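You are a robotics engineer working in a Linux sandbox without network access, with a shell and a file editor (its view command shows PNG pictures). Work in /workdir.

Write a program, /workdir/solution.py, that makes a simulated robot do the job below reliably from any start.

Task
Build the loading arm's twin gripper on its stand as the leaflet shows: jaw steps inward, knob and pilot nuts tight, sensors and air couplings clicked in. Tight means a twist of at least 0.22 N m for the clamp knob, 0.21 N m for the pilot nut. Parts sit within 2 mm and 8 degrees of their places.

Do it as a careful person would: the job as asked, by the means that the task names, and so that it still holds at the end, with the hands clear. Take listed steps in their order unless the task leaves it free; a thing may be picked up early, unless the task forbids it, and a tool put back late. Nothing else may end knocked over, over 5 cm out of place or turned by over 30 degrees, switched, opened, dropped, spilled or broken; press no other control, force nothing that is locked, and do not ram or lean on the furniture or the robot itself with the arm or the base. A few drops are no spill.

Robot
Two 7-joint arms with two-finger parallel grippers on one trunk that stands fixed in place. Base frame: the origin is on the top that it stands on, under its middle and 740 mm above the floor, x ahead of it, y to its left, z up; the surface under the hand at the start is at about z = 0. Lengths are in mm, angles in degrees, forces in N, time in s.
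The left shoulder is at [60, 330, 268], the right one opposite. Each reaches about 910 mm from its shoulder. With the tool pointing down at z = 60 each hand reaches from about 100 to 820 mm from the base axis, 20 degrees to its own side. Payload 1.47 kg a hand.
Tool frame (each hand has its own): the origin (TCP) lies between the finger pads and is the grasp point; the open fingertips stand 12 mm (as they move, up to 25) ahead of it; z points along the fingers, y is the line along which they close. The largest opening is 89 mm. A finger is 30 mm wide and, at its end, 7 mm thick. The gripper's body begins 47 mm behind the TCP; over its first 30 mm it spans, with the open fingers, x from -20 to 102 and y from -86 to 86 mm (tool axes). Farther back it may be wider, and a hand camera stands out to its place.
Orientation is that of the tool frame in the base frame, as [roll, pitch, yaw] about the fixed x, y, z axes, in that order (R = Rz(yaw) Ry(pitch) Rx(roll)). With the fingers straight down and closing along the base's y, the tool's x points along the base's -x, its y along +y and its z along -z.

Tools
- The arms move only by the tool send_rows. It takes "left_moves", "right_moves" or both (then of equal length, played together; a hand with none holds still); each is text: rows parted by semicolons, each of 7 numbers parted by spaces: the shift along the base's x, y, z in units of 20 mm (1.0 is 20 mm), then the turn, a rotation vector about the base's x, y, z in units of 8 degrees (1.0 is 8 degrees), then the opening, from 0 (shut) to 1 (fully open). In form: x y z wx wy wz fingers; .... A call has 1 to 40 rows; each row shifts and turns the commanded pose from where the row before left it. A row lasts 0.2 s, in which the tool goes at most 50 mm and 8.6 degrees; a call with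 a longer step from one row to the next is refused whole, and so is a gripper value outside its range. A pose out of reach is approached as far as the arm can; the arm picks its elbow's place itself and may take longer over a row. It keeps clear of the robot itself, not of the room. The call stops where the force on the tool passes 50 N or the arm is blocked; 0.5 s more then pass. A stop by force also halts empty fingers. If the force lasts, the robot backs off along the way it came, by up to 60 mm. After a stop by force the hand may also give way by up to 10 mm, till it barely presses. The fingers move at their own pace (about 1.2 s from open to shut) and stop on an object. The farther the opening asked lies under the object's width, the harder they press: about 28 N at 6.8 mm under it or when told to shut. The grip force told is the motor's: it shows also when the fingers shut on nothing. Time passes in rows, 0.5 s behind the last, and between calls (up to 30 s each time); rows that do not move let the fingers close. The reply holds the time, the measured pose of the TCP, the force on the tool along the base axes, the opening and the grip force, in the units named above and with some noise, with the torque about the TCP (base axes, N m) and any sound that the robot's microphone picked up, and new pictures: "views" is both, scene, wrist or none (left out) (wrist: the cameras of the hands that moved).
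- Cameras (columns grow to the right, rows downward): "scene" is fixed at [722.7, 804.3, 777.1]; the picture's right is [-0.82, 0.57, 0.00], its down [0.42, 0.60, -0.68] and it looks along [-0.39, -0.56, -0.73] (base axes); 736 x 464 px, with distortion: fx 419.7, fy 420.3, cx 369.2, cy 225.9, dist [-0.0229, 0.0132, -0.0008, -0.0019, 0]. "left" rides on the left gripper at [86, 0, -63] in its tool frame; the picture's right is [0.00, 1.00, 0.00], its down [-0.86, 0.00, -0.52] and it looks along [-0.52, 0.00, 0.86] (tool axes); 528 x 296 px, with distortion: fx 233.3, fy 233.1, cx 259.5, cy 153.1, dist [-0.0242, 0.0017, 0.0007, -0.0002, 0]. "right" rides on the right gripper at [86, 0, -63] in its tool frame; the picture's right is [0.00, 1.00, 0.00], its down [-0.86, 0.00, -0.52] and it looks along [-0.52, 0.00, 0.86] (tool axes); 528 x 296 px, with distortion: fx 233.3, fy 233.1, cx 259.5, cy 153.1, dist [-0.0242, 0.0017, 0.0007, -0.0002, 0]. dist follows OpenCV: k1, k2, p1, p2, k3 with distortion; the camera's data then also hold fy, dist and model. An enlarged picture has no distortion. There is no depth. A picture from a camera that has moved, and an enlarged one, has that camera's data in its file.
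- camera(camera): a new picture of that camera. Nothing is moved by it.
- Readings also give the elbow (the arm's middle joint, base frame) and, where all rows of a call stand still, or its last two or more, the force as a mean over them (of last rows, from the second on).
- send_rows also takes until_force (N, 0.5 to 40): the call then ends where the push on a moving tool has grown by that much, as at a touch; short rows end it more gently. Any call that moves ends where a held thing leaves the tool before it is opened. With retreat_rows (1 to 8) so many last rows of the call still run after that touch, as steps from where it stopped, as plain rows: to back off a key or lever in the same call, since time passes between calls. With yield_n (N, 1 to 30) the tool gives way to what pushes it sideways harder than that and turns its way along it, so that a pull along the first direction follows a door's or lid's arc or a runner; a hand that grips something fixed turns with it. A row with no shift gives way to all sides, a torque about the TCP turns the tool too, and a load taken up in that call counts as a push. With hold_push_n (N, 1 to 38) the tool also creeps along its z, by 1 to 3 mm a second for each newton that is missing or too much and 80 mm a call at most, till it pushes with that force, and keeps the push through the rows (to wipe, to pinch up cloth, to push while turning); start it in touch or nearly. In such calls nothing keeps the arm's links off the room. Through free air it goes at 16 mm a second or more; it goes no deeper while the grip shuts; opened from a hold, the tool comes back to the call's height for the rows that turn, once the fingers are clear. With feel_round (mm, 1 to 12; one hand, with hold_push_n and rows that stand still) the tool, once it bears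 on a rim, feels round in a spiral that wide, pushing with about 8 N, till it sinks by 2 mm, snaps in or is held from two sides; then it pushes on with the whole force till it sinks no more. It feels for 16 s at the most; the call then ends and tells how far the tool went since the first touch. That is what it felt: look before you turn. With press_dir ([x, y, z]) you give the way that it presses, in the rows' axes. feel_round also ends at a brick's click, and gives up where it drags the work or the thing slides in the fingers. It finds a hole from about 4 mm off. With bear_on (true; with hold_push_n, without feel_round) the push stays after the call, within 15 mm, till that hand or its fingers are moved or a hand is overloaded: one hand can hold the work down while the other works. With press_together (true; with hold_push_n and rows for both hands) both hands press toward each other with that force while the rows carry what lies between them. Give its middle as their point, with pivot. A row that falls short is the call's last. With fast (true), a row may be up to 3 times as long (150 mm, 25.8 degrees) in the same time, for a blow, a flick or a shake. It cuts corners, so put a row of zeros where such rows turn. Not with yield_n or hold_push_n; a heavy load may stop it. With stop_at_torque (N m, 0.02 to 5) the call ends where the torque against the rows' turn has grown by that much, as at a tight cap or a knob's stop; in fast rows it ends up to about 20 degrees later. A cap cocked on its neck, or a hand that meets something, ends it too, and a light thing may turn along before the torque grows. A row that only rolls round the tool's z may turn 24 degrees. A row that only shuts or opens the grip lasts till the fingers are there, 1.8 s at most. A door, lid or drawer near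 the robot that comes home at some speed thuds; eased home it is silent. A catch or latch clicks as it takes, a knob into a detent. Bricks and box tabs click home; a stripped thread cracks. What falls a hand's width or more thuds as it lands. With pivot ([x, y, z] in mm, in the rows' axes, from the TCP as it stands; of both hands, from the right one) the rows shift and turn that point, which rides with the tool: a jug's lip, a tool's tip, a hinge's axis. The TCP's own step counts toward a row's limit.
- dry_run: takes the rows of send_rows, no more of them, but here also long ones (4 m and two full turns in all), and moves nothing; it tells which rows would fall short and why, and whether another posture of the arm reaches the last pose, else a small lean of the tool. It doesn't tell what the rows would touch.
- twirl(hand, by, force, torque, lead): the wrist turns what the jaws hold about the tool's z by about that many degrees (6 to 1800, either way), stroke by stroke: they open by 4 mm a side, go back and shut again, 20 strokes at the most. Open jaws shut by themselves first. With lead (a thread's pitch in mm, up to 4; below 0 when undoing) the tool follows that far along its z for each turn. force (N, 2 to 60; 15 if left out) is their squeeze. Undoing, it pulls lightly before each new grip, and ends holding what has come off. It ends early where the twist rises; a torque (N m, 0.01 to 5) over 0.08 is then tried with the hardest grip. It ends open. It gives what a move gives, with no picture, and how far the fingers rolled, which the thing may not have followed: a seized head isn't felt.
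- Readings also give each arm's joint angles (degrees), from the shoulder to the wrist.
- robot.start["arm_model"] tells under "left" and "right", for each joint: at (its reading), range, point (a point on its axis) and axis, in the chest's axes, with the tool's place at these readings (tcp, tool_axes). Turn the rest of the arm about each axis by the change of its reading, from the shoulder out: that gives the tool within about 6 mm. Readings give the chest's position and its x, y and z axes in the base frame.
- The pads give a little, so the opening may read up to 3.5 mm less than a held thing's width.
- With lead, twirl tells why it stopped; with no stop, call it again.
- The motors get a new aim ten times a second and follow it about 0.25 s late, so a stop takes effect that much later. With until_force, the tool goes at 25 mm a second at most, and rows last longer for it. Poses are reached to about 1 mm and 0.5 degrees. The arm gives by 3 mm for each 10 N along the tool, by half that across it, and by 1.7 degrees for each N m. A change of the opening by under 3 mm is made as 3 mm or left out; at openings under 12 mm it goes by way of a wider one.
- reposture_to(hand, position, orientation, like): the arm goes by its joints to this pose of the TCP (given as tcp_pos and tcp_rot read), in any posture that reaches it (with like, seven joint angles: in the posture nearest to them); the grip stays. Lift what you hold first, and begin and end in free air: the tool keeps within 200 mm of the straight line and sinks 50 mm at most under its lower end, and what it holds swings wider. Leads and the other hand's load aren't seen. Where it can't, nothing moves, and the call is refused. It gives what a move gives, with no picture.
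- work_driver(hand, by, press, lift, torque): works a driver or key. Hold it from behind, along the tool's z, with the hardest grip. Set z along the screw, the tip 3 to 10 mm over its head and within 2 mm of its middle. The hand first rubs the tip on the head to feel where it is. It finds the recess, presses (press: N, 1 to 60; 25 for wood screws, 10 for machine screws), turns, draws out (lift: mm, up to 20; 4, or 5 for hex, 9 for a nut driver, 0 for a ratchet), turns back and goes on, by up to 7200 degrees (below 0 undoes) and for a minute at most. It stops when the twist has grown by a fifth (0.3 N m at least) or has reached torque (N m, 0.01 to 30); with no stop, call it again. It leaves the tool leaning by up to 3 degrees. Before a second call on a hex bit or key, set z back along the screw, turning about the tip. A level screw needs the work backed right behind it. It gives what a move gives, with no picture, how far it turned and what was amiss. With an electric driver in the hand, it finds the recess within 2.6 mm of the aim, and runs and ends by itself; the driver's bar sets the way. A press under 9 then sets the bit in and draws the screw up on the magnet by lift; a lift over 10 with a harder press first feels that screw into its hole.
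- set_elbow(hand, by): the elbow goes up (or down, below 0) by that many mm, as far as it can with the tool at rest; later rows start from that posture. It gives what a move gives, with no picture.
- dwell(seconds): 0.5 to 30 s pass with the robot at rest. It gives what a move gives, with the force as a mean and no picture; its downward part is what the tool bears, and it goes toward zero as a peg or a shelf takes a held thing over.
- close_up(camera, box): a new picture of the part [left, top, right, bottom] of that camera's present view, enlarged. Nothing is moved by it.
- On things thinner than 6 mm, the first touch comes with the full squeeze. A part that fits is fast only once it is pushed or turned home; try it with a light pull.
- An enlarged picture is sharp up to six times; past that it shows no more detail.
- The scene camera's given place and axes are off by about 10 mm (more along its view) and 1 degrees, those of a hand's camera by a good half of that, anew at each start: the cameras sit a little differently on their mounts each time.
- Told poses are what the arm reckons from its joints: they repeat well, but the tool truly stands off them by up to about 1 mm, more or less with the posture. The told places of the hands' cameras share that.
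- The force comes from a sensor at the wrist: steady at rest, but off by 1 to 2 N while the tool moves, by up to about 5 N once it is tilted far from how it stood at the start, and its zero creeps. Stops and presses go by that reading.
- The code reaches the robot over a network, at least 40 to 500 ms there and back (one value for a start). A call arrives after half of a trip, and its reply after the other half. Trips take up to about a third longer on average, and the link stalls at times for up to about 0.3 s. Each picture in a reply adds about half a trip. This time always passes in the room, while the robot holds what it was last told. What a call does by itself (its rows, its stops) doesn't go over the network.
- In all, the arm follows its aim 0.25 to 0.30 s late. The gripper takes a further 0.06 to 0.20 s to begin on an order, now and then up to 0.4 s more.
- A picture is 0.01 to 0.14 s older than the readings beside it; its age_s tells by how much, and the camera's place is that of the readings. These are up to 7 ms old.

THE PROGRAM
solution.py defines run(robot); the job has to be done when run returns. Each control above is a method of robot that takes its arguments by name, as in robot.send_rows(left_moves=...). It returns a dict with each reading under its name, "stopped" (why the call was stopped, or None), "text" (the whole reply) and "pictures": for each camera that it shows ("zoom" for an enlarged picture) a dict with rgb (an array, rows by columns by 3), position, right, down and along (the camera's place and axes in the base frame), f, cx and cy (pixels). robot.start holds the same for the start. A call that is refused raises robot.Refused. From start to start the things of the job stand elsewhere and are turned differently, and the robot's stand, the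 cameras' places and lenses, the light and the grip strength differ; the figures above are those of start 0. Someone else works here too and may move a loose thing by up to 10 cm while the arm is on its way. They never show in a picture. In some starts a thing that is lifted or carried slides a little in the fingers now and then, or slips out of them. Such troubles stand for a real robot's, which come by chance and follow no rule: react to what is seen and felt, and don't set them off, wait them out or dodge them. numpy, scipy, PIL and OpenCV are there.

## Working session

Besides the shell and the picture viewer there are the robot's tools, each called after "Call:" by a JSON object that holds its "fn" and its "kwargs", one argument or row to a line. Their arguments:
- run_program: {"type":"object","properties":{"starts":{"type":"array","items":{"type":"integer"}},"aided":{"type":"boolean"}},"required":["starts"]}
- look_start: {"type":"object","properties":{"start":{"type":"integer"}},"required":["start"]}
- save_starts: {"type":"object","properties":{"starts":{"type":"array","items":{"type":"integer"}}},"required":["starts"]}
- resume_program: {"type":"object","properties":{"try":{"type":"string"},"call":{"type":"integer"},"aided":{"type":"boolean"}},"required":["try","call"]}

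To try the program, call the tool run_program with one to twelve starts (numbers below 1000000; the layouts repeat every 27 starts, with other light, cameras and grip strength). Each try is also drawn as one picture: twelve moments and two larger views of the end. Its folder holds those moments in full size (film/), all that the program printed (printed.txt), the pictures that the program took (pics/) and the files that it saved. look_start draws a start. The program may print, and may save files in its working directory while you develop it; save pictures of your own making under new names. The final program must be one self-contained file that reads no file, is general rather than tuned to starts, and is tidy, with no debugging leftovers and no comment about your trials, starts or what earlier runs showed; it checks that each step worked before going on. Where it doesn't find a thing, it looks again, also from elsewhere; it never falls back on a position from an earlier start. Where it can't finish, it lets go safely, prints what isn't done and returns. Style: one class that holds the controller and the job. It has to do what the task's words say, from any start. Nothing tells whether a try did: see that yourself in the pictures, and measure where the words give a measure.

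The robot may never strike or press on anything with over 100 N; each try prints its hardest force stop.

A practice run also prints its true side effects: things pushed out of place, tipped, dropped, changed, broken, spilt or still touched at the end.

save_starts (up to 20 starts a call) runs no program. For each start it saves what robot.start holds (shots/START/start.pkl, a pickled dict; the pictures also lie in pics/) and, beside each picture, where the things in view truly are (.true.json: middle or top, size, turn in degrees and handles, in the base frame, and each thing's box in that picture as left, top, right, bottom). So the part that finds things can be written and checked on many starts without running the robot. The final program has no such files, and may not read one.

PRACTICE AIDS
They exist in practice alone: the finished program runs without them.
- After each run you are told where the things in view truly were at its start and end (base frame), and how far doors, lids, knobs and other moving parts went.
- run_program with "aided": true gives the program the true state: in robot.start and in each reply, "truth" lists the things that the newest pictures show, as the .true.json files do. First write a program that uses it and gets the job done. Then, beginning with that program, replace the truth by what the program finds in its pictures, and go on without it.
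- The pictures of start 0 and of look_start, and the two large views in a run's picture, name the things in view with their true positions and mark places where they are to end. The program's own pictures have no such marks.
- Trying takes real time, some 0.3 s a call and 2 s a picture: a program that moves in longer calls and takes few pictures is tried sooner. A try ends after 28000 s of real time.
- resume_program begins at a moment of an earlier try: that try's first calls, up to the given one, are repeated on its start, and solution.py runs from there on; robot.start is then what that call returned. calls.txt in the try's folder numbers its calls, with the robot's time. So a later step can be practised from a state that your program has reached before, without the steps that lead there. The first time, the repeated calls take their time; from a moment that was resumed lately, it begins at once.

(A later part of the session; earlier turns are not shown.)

```bash
cd /workdir && cat src/m_controller.py
```

```text
# ---------------------------------------------------------------- the controller and the job

BIG_THINGS = {'bar': 'blue', 'rack': 'white', 'rest': 'wood'}
TWIST = 0.3                 # N m, with a margin over what counts as tight
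LEAD = 2.6                  # mm a turn
FEWEST_TURNS = 3.5          # a thread that is tight sooner is crossed
ARM_GIVE = 0.15             # mm for each newton across the tool


class Setback(Exception):
    """A step did not go as planned."""


class GripperBuilder:
    """Drives the two arms and builds the twin gripper."""

    def __init__(self, robot):
        self.robot = robot
        self.readings = dict(robot.start)
        self.start_pictures = robot.start['pictures']
        self.aim = {hand: self.tool(hand) for hand in HANDS}    # the commanded poses
        self.arrivals = dict.fromkeys(HANDS, 1)                 # how many readings each aim rests on
        self.opening = dict.fromkeys(HANDS, FULL_OPENING)
        self.mounts = {}                                        # the cameras' measured places on the tools
        self.bench = self.stand = self.leaflet = None
        self.main, self.side = HANDS                            # the assembling and the helping hand
        self.hand = self.main                                   # the hand that is at work
        self.things = []                                        # what lies on the bench
        self.built = []                                         # the steps that are done
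        self.held = None
        self.lost = []                                          # places round which something has to be sought
        self.searches = []                                      # the searches of the bench that a step has left
        self.shunned = []                                       # hands and tool poses that have failed
        self.random = np.random.default_rng(0)

    # ------------------------------------------------------------ moving

    def call(self, control, **arguments):
        try:
            reply = getattr(self.robot, control)(**arguments)
        except self.robot.Refused as refusal:
            raise Setback(f'{control} was refused: {refusal}') from refusal
        self.readings.update(reply)
        return reply

    def tool(self, hand=None):
        hand = hand or self.hand
        return frame(*self.readings[f'{hand}_tcp_pos'], *self.readings[f'{hand}_tcp_rot'])

    def width(self):
        return self.readings[f'{self.hand}_width']

    def force(self):
        return np.array(self.readings[f'{self.hand}_contact_force'])

    def joints(self):
        return self.readings[f'{self.hand}_joint angles']

    def reset_aim(self):
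        self.aim[self.hand], self.arrivals[self.hand] = self.tool(), 0

    def follow(self, poses, opening=None, **options):
        """Takes the tool through poses that lie a row apart; tells whether it got to the last."""
        hand = self.hand
        if opening is not None:
            self.opening[hand] = opening
        for first in range(0, len(poses), 40):
            batch = poses[first:first + 40]
            moves = {f'{hand}_moves': rows(self.aim[hand], batch, self.opening[hand])}
            stopped = self.call('send_rows', views='none', **moves, **options)['stopped']
            shift, angle = gap(self.tool(), batch[-1])
            arrived = not stopped and shift < 5 and angle < 3
            if arrived and not options:
                self.arrivals[hand] += 1
                self.aim[hand] = blend(batch[-1], self.tool(), 1 / min(self.arrivals[hand], 4))
            elif arrived and 'hold_push_n' not in options:
                self.aim[hand] = batch[-1]
            else:
                self.reset_aim()
            self.check_hold()
            if not arrived:
                return False
        return True

    def go(self, goal, stride=40.0, **options):
        return self.follow(line(self.aim[self.hand], goal, stride), **options)

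    def rise(self, height):
        """Lifts the tool straight up, gently at first."""
        start = self.aim[self.hand]
        return self.follow([raised(start, min(height, h)) for h in (4, 12, *np.arange(28, height + 16, 16))])

    def set_fingers(self, opening):
        self.follow([self.aim[self.hand]], opening)

    def check_hold(self):
        if self.held and self.width() < self.held['width'] - 5:
            kind, self.held = self.held['kind'], None
            self.lost.append(self.tool()[:3, 3])
            raise Setback(f'the {kind} slipped out of the fingers')

    def assembly(self):
        """The solids of the stand and of what is built on it, in the stand's frame."""
        return MODELS['stand'] + [dict(solid, pose=seat @ solid['pose'])
                                  for kind, seat in self.built for solid in MODELS[kind]]

    def fixtures(self):
        """Bounding shapes of the robot's trunk, the leaflet, the wall and the stand with all on it."""
        return np.vstack([bounds(TRUNK + arm_base('left') + arm_base('right'), frame()), bounds(WALL, self.bench),
                          bounds(EASEL, self.leaflet), bounds(self.assembly() + BOLTS, self.stand)])

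    def obstacles(self, hand, but=None):
        """Bounding shapes of all that a hand and its arm must keep clear of."""
        idle = other(hand)
        tool, elbow = self.tool(idle), np.array(self.readings[f'{idle}_elbow'])
        if idle == self.hand and self.mounts:
            tool = self.resting_poses(idle)[0]
            elbow = posture(idle, tool)[1]
        balls = np.array([(0, 0, -40, 90), (80, 0, -80, 45), (0, 0, -140, 70), (0, 0, -230, 65)], float)
        balls[:, :3] = place(tool, balls[:, :3])
        found = posture(idle, tool)
        balls = np.vstack([balls, arm_balls(idle, elbow, found[2] if found else balls[-1, :3])])
        arm = [post(r, z - r, z + r, 'white', x, y) for x, y, z, r in balls]
        arm.append(post(116, 205, 345, 'white', *SHOULDERS[idle][:2]))
        return np.vstack([bounds(TRUNK + arm, frame()), KEEP_OUT[idle], bounds(WALL, self.bench),
                          bounds(EASEL, self.leaflet), bounds(self.assembly(), self.stand)]
                         + [thing['boxes'] for thing in self.things if thing is not but])

    def load_balls(self, points, opening=None):
        """The hand, at its present and its next opening, and points of the held part, as balls in the tool's frame."""
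        balls = [hand_balls(round(width)) for width in (self.width(), opening or self.width())]
        if self.held:
            balls.append(np.c_[place(self.held['pose'], points), np.zeros(len(points))])
        return np.vstack(balls)

    def meets_itself(self, poses, opening=None):
        """Whether the robot would stop on a way to keep clear of its own body."""
        moves = rows(self.aim[self.hand], poses[::-(len(poses) // 40 + 1)][::-1], opening or self.width())
        return 'would meet' in self.call('dry_run', **{f'{self.hand}_moves': moves})['text']

    def travel(self, goals, opening=None, onward=()):
        """Takes the hand by a free way to the first goal that it can get to and go on from; tells whether it did."""
        hand = self.hand
        bar_known = self.built or self.known('bar') or self.held
        unseen = bounds([block(-2000, 2000, -2000, 2000, -50, 47 if bar_known else 110, 'white')], frame())
        boxes = np.vstack([self.obstacles(hand), unseen])
        balls = self.load_balls(self.held and part_points(self.held['kind']), opening)
        for goal in goals:
            ways = itertools.islice(routes(hand, self.aim[hand], self.joints()[6], goal, balls, boxes), 0, 12, 4)
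            poses = next((way for way in ways if not self.meets_itself([*way, *onward], opening)), None)
            if poses:
                self.arrivals[hand] = 0
                arrived = self.follow(poses, opening)
                self.lift_elbow()
                if arrived:
                    return True
        return False

    def lift_elbow(self):
        """Brings the elbow back over the arm, where the arm's model expects it."""
        if abs(self.joints()[2]) > 25:
            self.call('set_elbow', hand=self.hand, by=250)
            self.reset_aim()

    def unwind(self):
        """Turns the hand's camera away from its own arm, which leaves the wrist free both ways."""
        terms = arm_terms(self.hand, self.tool(), 0)
        goal = arm_pose(self.hand, [terms[0], np.clip(terms[1], 260, 520), max(terms[2], 340), 0, 0, 0])
        angles = Rotation.from_matrix(goal[:3, :3]).as_euler('xyz', degrees=True)
        self.call('reposture_to', hand=self.hand, position=goal[:3, 3].tolist(), orientation=angles.tolist(),
                  like=posture(self.hand, goal)[0].tolist())
        self.reset_aim()

    def resting_poses(self, hand):
        """Poses that fold an arm up high; first those away from the other arm, the stand and the wall."""
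        def merit(pose):
            wall = min(420 - place(inverse(self.bench), pose[:3, 3])[1], 130)
            return 10 * wall + gap(pose, self.bench)[0] + np.linalg.norm(pose[:3, 3] - SHOULDERS[other(hand)])

        return sorted((arm_pose(hand, [bearing, 380, 740, 0, -70, 0]) for bearing in range(-90, 91, 15)),
                      key=merit, reverse=True)

    def park(self):
        if not self.travel(self.resting_poses(self.hand)):
            raise Setback(f'the {self.hand} arm finds no way to rest')

    def use(self, hand):
        """Gets the other arm out of the way and a hand ready to work."""
        if hand != self.hand:
            self.park()
            self.hand = hand
        if hand not in self.mounts:
            self.calibrate()

    # ------------------------------------------------------------ looking

    def look(self, point=None, zoom=1.0, middle=None):
        """An enlarged picture from the hand's camera, about a point or a pixel."""
        wide, mount = self.start_pictures[self.hand], self.mounts.get(self.hand, CAMERA_MOUNT)
        size = np.array(wide['rgb'].shape[1::-1], float)
        if point is not None:
            local = place(inverse(self.tool() @ mount), point)
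            middle = [wide['cx'], wide['cy']] + wide['f'] * local[:2] / max(local[2], 1)
        corner = np.clip((size / 2 if middle is None else middle) - size / zoom / 2, 0, size - size / zoom)
        box = np.r_[corner, corner + size / zoom].tolist()
        picture = self.call('close_up', camera=self.hand, box=box)['pictures']['zoom']
        tool, opening = self.tool(), self.width()
        fingers = bounds(finger_solids(opening) + knuckle_solids(opening), tool)
        return dict(view_of(picture, tool @ mount, fingers), tool=tool, opening=opening)

    def find_stand(self):
        """Finds the stand roughly in the scene's picture; the leaflet stands on its far side."""
        picture = self.start_pictures['scene']
        for _ in range(3):
            for pose in rough_poses([view_of(picture, camera_pose(picture), NOTHING)], 'stand', 'green')[:1]:
                self.stand = self.bench = pose
                self.leaflet = pose @ frame(y=190)
                self.main, self.side = sorted(HANDS, key=lambda hand: place(inverse(self.bench), SHOULDERS[hand])[1])
                return
            picture = self.call('camera', camera='scene')['pictures']['scene']
        raise Setback('the stand is not in sight')

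    def calibrate(self):
        """Measures the camera's place on the hand, and the stand's, from views of the fingers and the stand."""
        outward = heading(self.stand[:3, 3] - SHOULDERS[self.hand])
        fingers, sights = [], []
        for along, yaw, lean in ((0, 0, 15), (-60, -70, 0), (60, -135, -10), (60, 70, 25), (-60, 135, 5)):
            point = place(self.stand, [along, 0, 20])
            if self.travel([vantage(point, outward + yaw * less, lean + more, distance) for less, more, distance
                            in ((1, 0, 230), (1, -lean, 240), (0.8, -lean, 260), (0.5, 20, 260))], FULL_OPENING):
                fingers.append(self.look(zoom=1.7, middle=(260, 235)))
                sights.append(self.look())
        if not sights:
            raise Setback(f'the {self.hand} hand cannot get over the stand')
        mount = pose_of(np.median([rough_mount(view)[:3, 3] for view in fingers], axis=0), CAMERA_MOUNT[:3, :3])
        views = [dict(view, pose=view['tool'] @ mount) for view in sights]
        stand = big_thing(views, 'stand', lies_about('stand', self.stand), 45)
        if not stand:
            raise Setback('the stand does not look as expected')
        mount, stand, share = calibrated(mount, fingers, sights, stand['pose'])
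        if share < 0.3:
            raise Setback(f'the {self.hand} camera cannot be measured')
        self.mounts[self.hand] = mount
        if self.hand == self.main:
            self.stand = stand
            self.bench = min((stand, stand @ frame(yaw=180)), key=lambda pose: gap(pose, self.bench)[1])

    def find_leaflet(self):
        """Measures where the leaflet stands, which the arms must keep clear of."""
        middle, facing = place(self.bench, [0, 260, 110]), heading(self.bench[:, 1])
        for turned in (150, -150, 180, 120, -120, 90, -90):
            if self.travel([vantage(middle, facing + turned, lean, 400) for lean in (-20, -10, 0)], FULL_OPENING):
                view = self.look()
                rough = leaflet_in(with_evidence(view, middle), self.bench)
                pose, share = fit_pose([view], LEAFLET, rough, [6, 6, 0, 0, 0, 2], [6, 4, 4, 3, 2, 2])
                if share > 0.36:
                    self.leaflet = pose
                    return
        raise Setback('the leaflet is not in sight')

    def on_bench(self, points):
        along, across, _ = place(inverse(self.bench), points).T
        return (along > -600) & (along < 720) & (across > -330) & (across < 440)

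    def bench_points(self, spacing):
        """Points all over the free part of the bench."""
        points = place(self.bench, list(itertools.product(
            np.arange(-560, 681, spacing), np.arange(-300, 401, spacing), [10])))
        return points[(distances(self.fixtures(), points).min(0) > 15) & (points[:, 0] > -60)]

    def known(self, kind):
        return [thing for thing in self.things if thing['kind'] == kind]

    def surplus(self, kind):
        """How many more things of a kind are accounted for than there are."""
        return len(self.known(kind)) + [built for built, _ in self.built].count(kind) - COUNTS.get(kind, 1)

    def missing(self):
        return [kind for kind in (*COUNTS, 'rest' if self.built else 'bar') if self.surplus(kind) < 0]

    def forget(self, things):
        self.things = [thing for thing in self.things if not any(thing is gone for gone in things)]

    def blockers(self):
        return np.vstack([self.fixtures()] + [thing['boxes'] for thing in self.things if thing['kind'] in BIG_THINGS])

    def take_in_big_things(self, views):
        for kind, colour in BIG_THINGS.items():
< truncated lines 289-488 >
...    self.go(tool, 5, until_force=7)
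        if gap(self.tool(), tool)[0] > 2.5:
            raise Setback(f'the fingers do not get round the {kind}')
        self.set_fingers(0)
        narrowest = grip['width'] if plan['goal'] is None else min(hold[2] for hold in HOLDS[kind])
        if not narrowest - 4 < self.width() < grip['width'] + 2.5:
            raise Setback(f'the {kind} is not between the pads as planned')
        self.shunned.pop()
        self.forget([thing])
        missed = place(inverse(self.tool()), tool[:3, 3]) * [1, 0, 1]
        self.held = dict(kind=kind, grip=plan['grip'], width=self.width(), origin=thing['pose'],
                         pose=frame(*missed) @ inverse(grip['pose']))
        self.lift_clear((plan['take']['over'] - tool)[:2, 3] / STANDOFF)

    def lift_clear(self, slant):
        """Lifts the held part off its place, drawing it away from whatever stands close to it."""
        start, boxes = self.aim[self.hand], self.obstacles(self.hand)
        balls = self.load_balls(CORNERS[self.held['kind']])

        def way(shift):
            return [frame(*shift * min(height / 2 - 1, 1) + slant * height, height) @ start
                    for height in (2, 3, 4, 10, 18, 28, 42, 56, 68)]

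        def merit(shift):
            rooms = [clearance(self.hand, pose, balls, boxes) for pose in way(shift)[1:]]
            return np.minimum(rooms, 3).sum() - np.hypot(*shift) / 8

        shifts = [np.array(polar(length, angle)) for length in (4, 9, 16) for angle in range(0, 360, 45)]
        self.follow(way(max([np.zeros(2)] + shifts, key=merit)))

    def let_go(self, opening, height):
        self.held = None
        self.set_fingers(opening)
        self.rise(height)

    def put_down(self, puts):
        """Sets the held part on the bench, by the first of some stances that can be got to."""
        for put in puts[:4]:
            if self.travel([raised(put['over'], 6)], onward=[put['tool']]):
                self.go(raised(put['tool'], 14), 5, until_force=9)
                self.go(raised(put['tool'], -2), 1.2, until_force=4)
                thing = thing_at(self.held['kind'], self.tool() @ self.held['pose'])
                self.things.append(dict(thing, range=np.inf))
                self.let_go(put['opening'], STANDOFF)
                return
        raise Setback(f'the {self.held["kind"]} cannot be set down')

    def see_held(self, view):
        """Measures how the held part sits; returns by how much it has sunk and turned between the pads."""
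        kind, pivot = self.held['kind'], frame(z=fingertip(self.width()) - 6)

        def fitted(start, spread):
            def shifted(change):
                return pivot @ nudged(frame(), start + change) @ inverse(pivot) @ self.held['pose']

            sight = view, MODELS[kind], view['fingers'], lambda change: (view['tool'] @ shifted(change), view['pose'])
            change, shares = fit_edges([sight], spread + [2 if kind == 'body' else 0.05], [2.5, 2, 1.5, 1, 1, 0.7])
            return dict(pose=shifted(change), share=shares[0], slide=np.abs(start + change)[[2, 4]],
                        edges=level_edges(view, MODELS[kind], view['tool'] @ shifted(change), view['fingers']))

        kept = dict(fitted(np.zeros(6), [0.4, 0.2, 0.3, 0.05, 0.3]), slide=np.zeros(2))
        moved = max((fitted(np.array([0, 0, sunk, 0, turned, 0]), [0.15 + abs(turned) / 40, 0.2, 2, 0.05, 3])
                     for sunk in (0, 3.5, 7) for turned in (0, -4, 4, -8, 8, -16, 16, -24, 24, -32, 32)),
                    key=lambda fit: fit['edges'])
        best = moved if moved['edges'] > 1.6 * kept['edges'] + 3 else kept
        self.held['pose'] = best['pose']
        return best['slide'] if best['share'] > 0.27 else np.full(2, np.inf)

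    def see_stand(self, view, blockers=NOTHING):
        """The stand's pose as one view shows it, free of the arm's error there."""
        stand, share = fit_pose([view], self.assembly(), self.stand, [1.5, 1.5, 0.7, 0, 0, 0.15],
                                [2.5, 2, 1.5, 1, 1, 0.7], blockers)
        return stand if share > 0.2 and gap(stand, self.stand)[0] < 3 else self.stand

    def line_up(self, seat, puts):
        """Brings the held part over its seat; returns the stance in which it will be seated."""
        kind = self.held['kind']
        for put in puts[:4]:
            if self.travel([put['over']], onward=[put['tool']]):
                break
        else:
            raise Setback(f'the {kind} cannot be brought over its seat')
        part = self.tool() @ self.held['pose']
        spin = min(spins(kind), key=lambda spin: gap(self.stand @ seat @ spin, part)[1])
        view = self.look((part[:3, 3] + self.stand[:3] @ seat[:, 3]) / 2, 1.0 if kind == 'bar' else 1.4)
        sunk, turned = self.see_held(view)
        stand = self.see_stand(view, bounds(MODELS[kind], view['tool'] @ self.held['pose']))
        tool = stand @ seat @ spin @ inverse(self.held['pose'])
        if sunk or turned:
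            room = clearance(self.hand, tool, hand_balls(round(self.width()) + 4), self.obstacles(self.hand))
            if room < 0 or sunk > 3 or turned > (8 if kind == 'bar' else 1.5 if kind in SCREWS + ('jaw',) else 4):
                raise Setback(f'the {kind} has slid in the fingers')
        return dict(put, tool=tool)

    def short_of(self, tool):
        return self.tool()[2, 3] - tool[2, 3]

    def press(self, force, rows=3, **options):
        self.follow([self.aim[self.hand]] * rows, hold_push_n=force, press_dir=[0, 0, -1], **options)

    def lower(self, tool, force):
        """Lowers the held part over a tool pose till it bears; tells whether it got down to that pose."""
        self.go(raised(tool, -8), 2.5, until_force=force)
        return abs(self.short_of(tool)) < 2.5

    def slide_home(self, kind, tool):
        """Lowers the held part along its guide, feeling for the way or turning a little where it catches."""
        for twist in (0, 0, *{'bar': (0.4, -0.4, 0.9, -0.9), 'body': (2, -2, 4.5, -4.5)}.get(kind, (0,))):
            aim = nudged(tool, np.r_[np.zeros(5), twist])
            self.go(raised(aim, min(self.short_of(tool) + 3, ENTRY[kind] + 6)), 8)
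            if self.lower(aim, 12):
                return
            if not twist:
                self.press(12, feel_round=3)
                if self.lower(pose_of(np.r_[self.tool()[:2, 3], tool[2, 3]], tool[:3, :3]), 14):
                    return
        raise Setback(f'the {kind} does not go home')

    def slot_home(self, kind, tool):
        """Lowers the held jaw into its slot, shifting it across where it lands on the rim and along on the pin."""
        axes, shift = (tool @ self.held['pose'])[:3, :2], np.zeros(2)
        trials = [itertools.cycle(step * np.array([1, -1, 0, 2, -2])) for step in (1.0, 0.75)]
        for _ in range(12):
            aim = frame(*axes @ shift) @ tool
            self.follow([raised(aim, min(self.short_of(tool) + 3, ENTRY[kind] + 5))] * 3)
            if self.lower(aim, 10):
                return
            if self.short_of(tool) < 0:
                break
            on_rim = int(self.short_of(tool) > 8.7)
            shift[on_rim] = next(trials[on_rim])
        raise Setback(f'the {kind} does not go home')

    def screw_home(self, kind, tool):
        """Sets the held part on its thread, turns it back a little, then on till it is tight."""
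        self.go(raised(tool, ENTRY[kind] - 5), 1.5, until_force=5)
        if self.short_of(tool) > ENTRY[kind] + 2.5:
            raise Setback(f'the {kind} does not meet its thread')
        terms = arm_terms(self.hand, self.aim[self.hand], self.joints()[6])
        self.follow(sweep(self.hand, terms, np.r_[terms[:5], max(terms[5], 75)]))
        held, self.held, turned = self.held, None, 0.0
        for _ in range(6):
            reply = self.twirl(1800, torque=TWIST, lead=LEAD)
            turned += reply.get('fingers rolled', 0)
            if 'torque asked' in (reply['stopped'] or ''):
                if turned > FEWEST_TURNS * 360:
                    return
                break
            height = max(ENTRY[kind] - 2 - LEAD * turned / 360, 0)
            self.go(pose_of(raised(tool, height)[:3, 3], self.aim[self.hand][:3, :3]), until_force=6)
        for _ in range(4):
            self.twirl(-1800, lead=-LEAD)
            if self.width() < held['width'] + 3:
                self.held, self.opening[self.hand] = held, 0
                break
        raise Setback(f'the {kind} does not run down its thread and get tight')

    def twirl(self, by, **options):
        reply = self.call('twirl', hand=self.hand, by=by, force=20, **options)
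        self.reset_aim()
        self.opening[self.hand] = self.width()
        return reply

    def push_straight(self, force):
        """Pushes down ever harder, making up for the arm's give to the side; tells whether something snapped in."""
        hand, start, rest, drift, snapped = self.hand, self.tool(), self.force(), np.zeros(3), False
        for _ in range(10):
            moves = rows(frame(), [frame(*-drift[:2], -3.5)] * 4, self.opening[hand])
            reply = self.call('send_rows', views='none', **{f'{hand}_moves': moves})
            load, snapped = self.force() - rest, 'snap' in reply['text']
            if snapped or reply['stopped'] or load[2] > force:
                break
            drift = drift / 2 + self.tool()[:3, 3] - start[:3, 3] - ARM_GIVE * load
        self.reset_aim()
        return snapped

    def click_home(self, kind, tool):
        """Pushes the held plug into its socket till it snaps in; without a snap, a light pull tries it."""
        self.go(raised(tool, -2), 1.5, until_force=8)
        for _ in range(2):
            if self.short_of(tool) > 7.3:
                self.press(12, feel_round=3)
        if self.short_of(tool) > 7.3:
            raise Setback(f'the {kind} does not find its socket')
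        held, self.held = self.held, None
        for _ in range(2):
            if self.push_straight(33):
                return
            self.set_fingers(held['width'] + 6)
            self.go(raised(tool, 5))
            self.set_fingers(0)
        if self.go(raised(self.aim[self.hand], 9), 1, until_force=6):
            self.held = held
            raise Setback(f'the {kind} does not click in')

    def seen_height(self, kind, seat):
        """How far over its seat a part is seen to be; None if it is not seen there."""
        view = self.look(place(self.stand @ seat, MIDDLES[kind]), 1.0 if kind == 'bar' else 1.8)
        stand = self.see_stand(view, bounds(MODELS[kind], self.stand @ seat))
        blockers, fits = np.vstack([bounds(self.assembly(), stand), view['fingers']]), []
        for height in (0, 3.5, 6.5, 9.5, 13):
            pose, share = fit_pose([view], MODELS[kind], stand @ raised(seat, height), [0.3, 0.3, 0.7, 0.5, 0.5, 1.5],
                                   [2, 1.5, 1, 1, 0.7], blockers)
            fits.append((share * level_edges(view, MODELS[kind], pose, blockers) * (1 if height else 1.35), share, height))
        _, share, height = max(fits)
        return height if share > 0.4 else None

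    def confirm(self, seat, held, put):
        """Makes sure by sight, or else by feel, that a part has stayed on its seat; takes it back if it stands proud."""
        kind = held['kind']
        height = self.seen_height(kind, seat)
        if height == 0:
            return
        self.go(raised(put['tool'], height or 0), 4, until_force=7)
        self.set_fingers(0)
        if abs(self.width() - held['width']) > 3:
            self.lost.append(put['tool'][:3, 3])
            raise Setback(f'the {kind} is not on its seat')
        self.held = held
        if height or not self.lower(put['tool'], 7):
            raise Setback(f'the {kind} stands proud of its seat')
        self.let_go(put['opening'], ENTRY[kind] + HOVER + 10)

    def recover(self):
        """Backs out after a setback, and lays down what the hand still holds."""
        if not self.held:
            self.set_fingers(min(max(self.opening[self.hand], self.width() + 8), FULL_OPENING))
        self.rise(max(10, 165 - self.tool()[2, 3]))
        if self.held:
            kind, boxes = self.held['kind'], self.obstacles(self.hand)
            goals = [self.held['origin']] + [pose_of(spot + self.held['origin'][2, 3] * UP, self.held['origin'][:3, :3])
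                                             for spot in self.free_spots(self.hand, kind)]
            self.put_down([put for goal in goals
                           for put in stances(self.hand, kind, goal, boxes, STANDOFF)[1](self.held['grip'])[:2]])

    # ------------------------------------------------------------ the job

    def prepare(self):
        """Finds the stand, the leaflet and the parts."""
        self.find_stand()
        for self.hand in (self.main, self.side):
            self.unwind()
        self.use(self.main)
        self.find_leaflet()
        self.search(self.bench_points(40))

    def fit(self, kind, seat):
        """One step of the leaflet."""
        put = self.line_up(seat, self.fetch(kind, seat))
        held = self.held
        self.shunned.append((self.hand, put['tool']))
        self.go(raised(put['tool'], ENTRY[kind] + 6), 8)
        home = (self.screw_home if kind in SCREWS else self.click_home if kind in PLUGS
                else self.slot_home if kind == 'jaw' else self.slide_home)
        home(kind, put['tool'])
        self.let_go(max(put['opening'], self.width()), ENTRY[kind] + HOVER + 10)
        if kind not in SCREWS + PLUGS:
            self.confirm(seat, held, put)
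        self.built.append((kind, seat))
        self.shunned.pop()
        if kind == 'bar':
            self.lost.append(held['origin'][:3, 3])

    def insist(self, step, *arguments):
        """Does a step, backing out and beginning it anew after a setback; tells whether it is done."""
        for attempt in range(6):
            try:
                if attempt:
                    self.recover()
                step(*arguments)
                return True
            except Setback as setback:
                print(f'Setback: {setback}.')
        return False

    def leave(self):
        if self.held or len(self.built) < len(STEPS):
            self.recover()
        self.park()

    def run(self):
        try:
            if self.insist(self.prepare):
                for kind, seat in STEPS[len(self.built):]:
                    self.searches = [(hand, reach) for reach in (560, 440, 360) for hand in (self.main, self.side)]
                    if not self.insist(self.fit, kind, seat):
                        break
        finally:
            if self.bench is not None:
                self.insist(self.leave)
            undone = [kind for kind, _ in STEPS[len(self.built):]]
            print(f'Not fitted: {", ".join(undone)}.' if undone else 'The twin gripper is built.')


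def run(robot):
    GripperBuilder(robot).run()
```

```bash
cd /workdir && sed -n 286,492p src/m_controller.py
```

```text
    def take_in_big_things(self, views):
        for kind, colour in BIG_THINGS.items():
            if not self.known(kind) and not (kind == 'bar' and self.built):
                for pose in rough_poses(views, kind, colour, self.blockers()):
                    thing = big_thing(views, kind, lies_about(kind, pose), 18, self.blockers())
                    if thing:
                        self.things.append(thing)
                        break

    def take_in(self, view, shown=0.8):
        """Brings the list of loose parts up to date with a view, where it shows them as well as any before."""
        boxes, eye = self.blockers(), view['pose'][:3, 3]
        loose = [thing for thing in self.things if thing['kind'] in COUNTS]
        stale = [thing for thing in loose if shown_share(view, thing['kind'], thing['pose'], boxes) > shown
                 and np.linalg.norm(thing['pose'][:3, 3] - eye) < max(250, 1.1 * thing['range'])]
        self.forget(stale)
        kept = [thing for thing in self.things if thing['kind'] in COUNTS]
        self.things += [thing for thing in parts_in(view, boxes, kept, self.on_bench) if thing['shown'] > 0.75]
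        for old in stale:
            if not overlaps(old, np.vstack([NOTHING] + [thing['boxes'] for thing in self.things])):
                again = examined(view, old['kind'], slid(view, old['kind'], old['pose'], 5, True)[1], boxes)
                if convincing(again, expected=True):
                    self.things.append(again)
        for kind in COUNTS:
            odd = [thing for thing in self.known(kind) if not lies_as_usual(kind, thing['pose'])]
            self.forget(sorted(odd, key=lambda thing: thing.get('edges', 1))[:max(self.surplus(kind), 0)])

    def search(self, points, farthest=560, stops=9):
        """Looks over points of the bench from as few poses as will show them, and takes in what it sees."""
        hand, boxes = self.hand, self.obstacles(self.hand)
        ring = ((260, 280, 0, 0), (260, 280, 25, 0), (400, 280, 18, 0), (520, 260, 18, 0), (620, 260, 30, 0),
                (700, 280, 45, 0), (300, 260, 10, 90), (300, 260, 10, -90))
        poses = [arm_pose(hand, [bearing + self.random.uniform(-8, 8), radius, height, 0, -lean, roll])
                 for bearing in range(-140, 141, 20) for radius, height, lean, roll in ring]
        poses += [vantage(point, heading(point - SHOULDERS[hand]) + self.random.uniform(-130, 130),
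                          self.random.uniform(-5, 20), self.random.uniform(0.6, 0.8) * farthest)
                  for point in self.random.choice(points, 60)]
        poses = [pose for pose in poses if clearance(hand, pose, hand_balls(FULL_OPENING), boxes) > 25]
        covers = np.array([in_sight(pose, points, farthest, boxes) for pose in poses]).reshape(-1, len(points))
        views = []
        while len(views) < 2 * stops and len(poses) and covers.sum(1).max() > len(points) / 120:
            best = np.argmax(covers.sum(1) / [1200 + gap(pose, self.aim[hand])[0] for pose in poses])
            if self.travel([poses[best]], FULL_OPENING):
                covers &= ~covers[best]
                views += [self.look(zoom=1.5, middle=corner) for corner in ((0, 0), (1000, 0))]
            covers[best] = False
        self.take_in_big_things(views)
        for view in views:
            self.take_in(with_evidence(view, boxes=boxes))

    def search_round(self, point, radius=150):
        points = self.bench_points(25)
        points = points[np.hypot(*(points - point)[:, :2].T) < radius]
        if len(points):
            self.search(points, 400, 3)

    def inspect(self, thing):
        """Looks closely at a thing and its neighbours; returns it as it lies now, or None if it has gone."""
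        kind, middle = thing['kind'], place(thing['pose'], MIDDLES[thing['kind']])
        view = self.look(middle, 1.0 if kind == 'bar' else 1.9)
        if kind == 'bar':
            self.forget([thing])
            self.things += filter(None, [big_thing([view], kind, [thing['pose']], 25, self.fixtures())])
        else:
            self.take_in(with_evidence(view, middle, self.blockers()), 0.6)
        near = [found for found in self.known(kind) if found is not thing
                and np.linalg.norm(place(found['pose'], MIDDLES[kind]) - middle) < 12]
        if not near:
            self.lost.append(middle)
        return near[0] if near else None

    # ------------------------------------------------------------ planning

    def bias(self, hand, eager=True):
        """A cost for a stance close to one that has failed and, if eager, for one far from where the hand is."""
        def cost(tool):
            shift, angle = gap(raised(tool, STANDOFF), self.aim[hand])
            likeness = [gap(tool, failed) for who, failed in self.shunned if who == hand]
            return (eager * (min(shift, 60) / 10 + shift / 100 + min(angle, 30) / 10)
                    + sum(8 + 25 * np.exp(-(turned / 40) ** 2) for away, turned in likeness if away < 40))
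        return cost

    def takes(self, hand, thing):
        return stances(hand, thing['kind'], thing['pose'], self.obstacles(hand, thing), STANDOFF,
                       bias=self.bias(hand), slants=(0, 0.6, -0.6))

    def seatings(self, kind, seat):
        return stances(self.main, kind, self.stand @ seat, self.obstacles(self.main), ENTRY[kind] + HOVER,
                       SEAT_LEAN.get(kind, 1), self.bias(self.main, eager=False))

    def free_spots(self, hand, kind):
        """Clear places on the bench that both this hand and the main hand reach well, the best first."""
        points = self.bench_points(30)
        along, across, _ = place(inverse(self.bench), points).T
        room = distances(np.vstack([self.fixtures(), self.obstacles(hand)]), points).min(0)
        room -= np.abs(CORNERS[kind] - MIDDLES[kind]).max()
        away = {h: np.hypot(*(points - SHOULDERS[h])[:, :2].T) for h in HANDS}
        merit = np.minimum(room, 80) - np.abs(away[self.main] - 420) / 8 - np.maximum(away[hand] - 500, 0) / 4
        merit[(room < 20) | (across < -220) | (np.abs(along) > 480)] = -np.inf
        spots = []
        while len(spots) < 5 and merit.max() > -np.inf:
            spots.append(points[merit.argmax()] * [1, 1, 0])
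            merit[np.linalg.norm(points - spots[-1], axis=1) < 70] = -np.inf
        return spots

    def plan_move(self, hand, thing, takes, seatings=None):
        """A plan to lay a thing down in the clear, as near to its usual way as a hand can turn it; or None."""
        kind, boxes, spots = thing['kind'], self.obstacles(hand, thing), self.free_spots(hand, thing['kind'])
        main_boxes = self.obstacles(self.main, thing)
        for roll, pitch in RESTING[kind]:
            plans = []
            for spot, yaw in itertools.product(spots, range(0, period(kind, roll, pitch), 30)):
                goal = rested(kind, frame(0, 0, 0, roll, pitch, yaw)[:3, :3], spot)
                plan = cheapest(kind, takes, stances(hand, kind, goal, boxes, STANDOFF))
                onward = dict(cost=0)
                if plan and seatings and lies_as_usual(kind, goal):
                    onward = cheapest(kind, stances(self.main, kind, goal, main_boxes, STANDOFF), seatings)
                if plan and onward:
                    plans.append(dict(plan, hand=hand, thing=thing, goal=goal, cost=plan['cost'] + onward['cost']))
                if len(plans) > 8:
                    break
            if plans:
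                return min(plans, key=lambda plan: plan['cost'])
        return None

    def plan_for(self, kind, seat):
        """The best plan to take a part to its seat or, failing that, to a better place; or None."""
        seatings, things = self.seatings(kind, seat), self.known(kind)
        takes = [self.takes(self.main, thing) for thing in things]
        plans = [dict(plan, hand=self.main, thing=thing, goal=None) for thing, take in zip(things, takes)
                 for plan in [cheapest(kind, take, seatings)] if plan]
        for hand in (self.hand, other(self.hand)):
            for thing in things:
                if min([np.inf] + [plan['cost'] - 45 * (plan['goal'] is not None) for plan in plans]) > 90:
                    plan = self.plan_move(hand, thing, self.takes(hand, thing), seatings)
                    plans += [dict(plan, cost=plan['cost'] + 20)] if plan else []
        return min(plans, key=lambda plan: plan['cost'], default=None)

    def plan_room(self, kind):
        """A plan to move a neighbour away from a part that cannot be taken; or None."""
        for thing in self.known(kind):
            for near in self.things:
                if near is not thing and near['kind'] in COUNTS and gap(near['pose'], thing['pose'])[0] < 75:
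                    for hand in (self.hand, other(self.hand)):
                        plan = self.plan_move(hand, near, self.takes(hand, near))
                        if plan:
                            return plan
        return None

    def choose(self, kind, seat):
        """A plan for getting a part; while there is none, the hands take turns at searching the bench."""
        while True:
            while self.lost and self.missing():
                self.search_round(self.lost.pop())
            self.lost.clear()
            plan = self.plan_for(kind, seat) or self.plan_room(kind)
            if plan:
                return plan
            if not self.searches:
                raise Setback(f'no {kind} is found that can be taken')
            hand, farthest = self.searches.pop(0)
            self.use(hand)
            self.search(self.bench_points(40), farthest)

    # ------------------------------------------------------------ handling

    def approach(self, plan):
        """Brings a hand over a part and suits the plan to how it is seen to lie; returns the plan, or None."""
        self.use(plan['hand'])
        for _ in range(3):
            take = plan['take']
            there = any(self.travel([take['over']], opening, [take['tool']])
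                        for opening in (FULL_OPENING, take['opening']))
            thing = there and self.inspect(plan['thing'])
            takes = thing and self.takes(self.hand, thing)[1](plan['grip'])
            if not takes:
                break
            plan = dict(plan, thing=thing, take=takes[0])
            if np.less(gap(takes[0]['over'], self.tool()), (15, 25)).all():
                return plan
        self.shunned.append((self.hand, plan['take']['tool']))
        return None

    def fetch(self, kind, seat):
        """Gets a part into the main hand, held so that it can go to its seat; returns the stances there."""
        for _ in range(10):
            plan = self.approach(self.choose(kind, seat))
            if plan:
                self.grasp(plan)
                if plan['goal'] is None:
                    return plan['puts']
                self.put_down(plan['puts'])
        raise Setback(f'no {kind} can be got')

    def grasp(self, plan):
        """Comes down round a part, shuts the fingers on it and lifts it."""
        thing, tool = plan['thing'], plan['take']['tool']
        kind, grip = thing['kind'], grips(thing['kind'])[plan['grip']]
        self.shunned.append((self.hand, tool))
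        over = blend(plan['take']['over'], tool, 0.13)
        self.follow(line(self.aim[self.hand], over) + [over] * 4, plan['take']['opening'])
        self.go(tool, 5, until_force=7)
        if gap(self.tool(), tool)[0] > 2.5:
            raise Setback(f'the fingers do not get round the {kind}')
        self.set_fingers(0)
        narrowest = grip['width'] if plan['goal'] is None else min(hold[2] for hold in HOLDS[kind])
```

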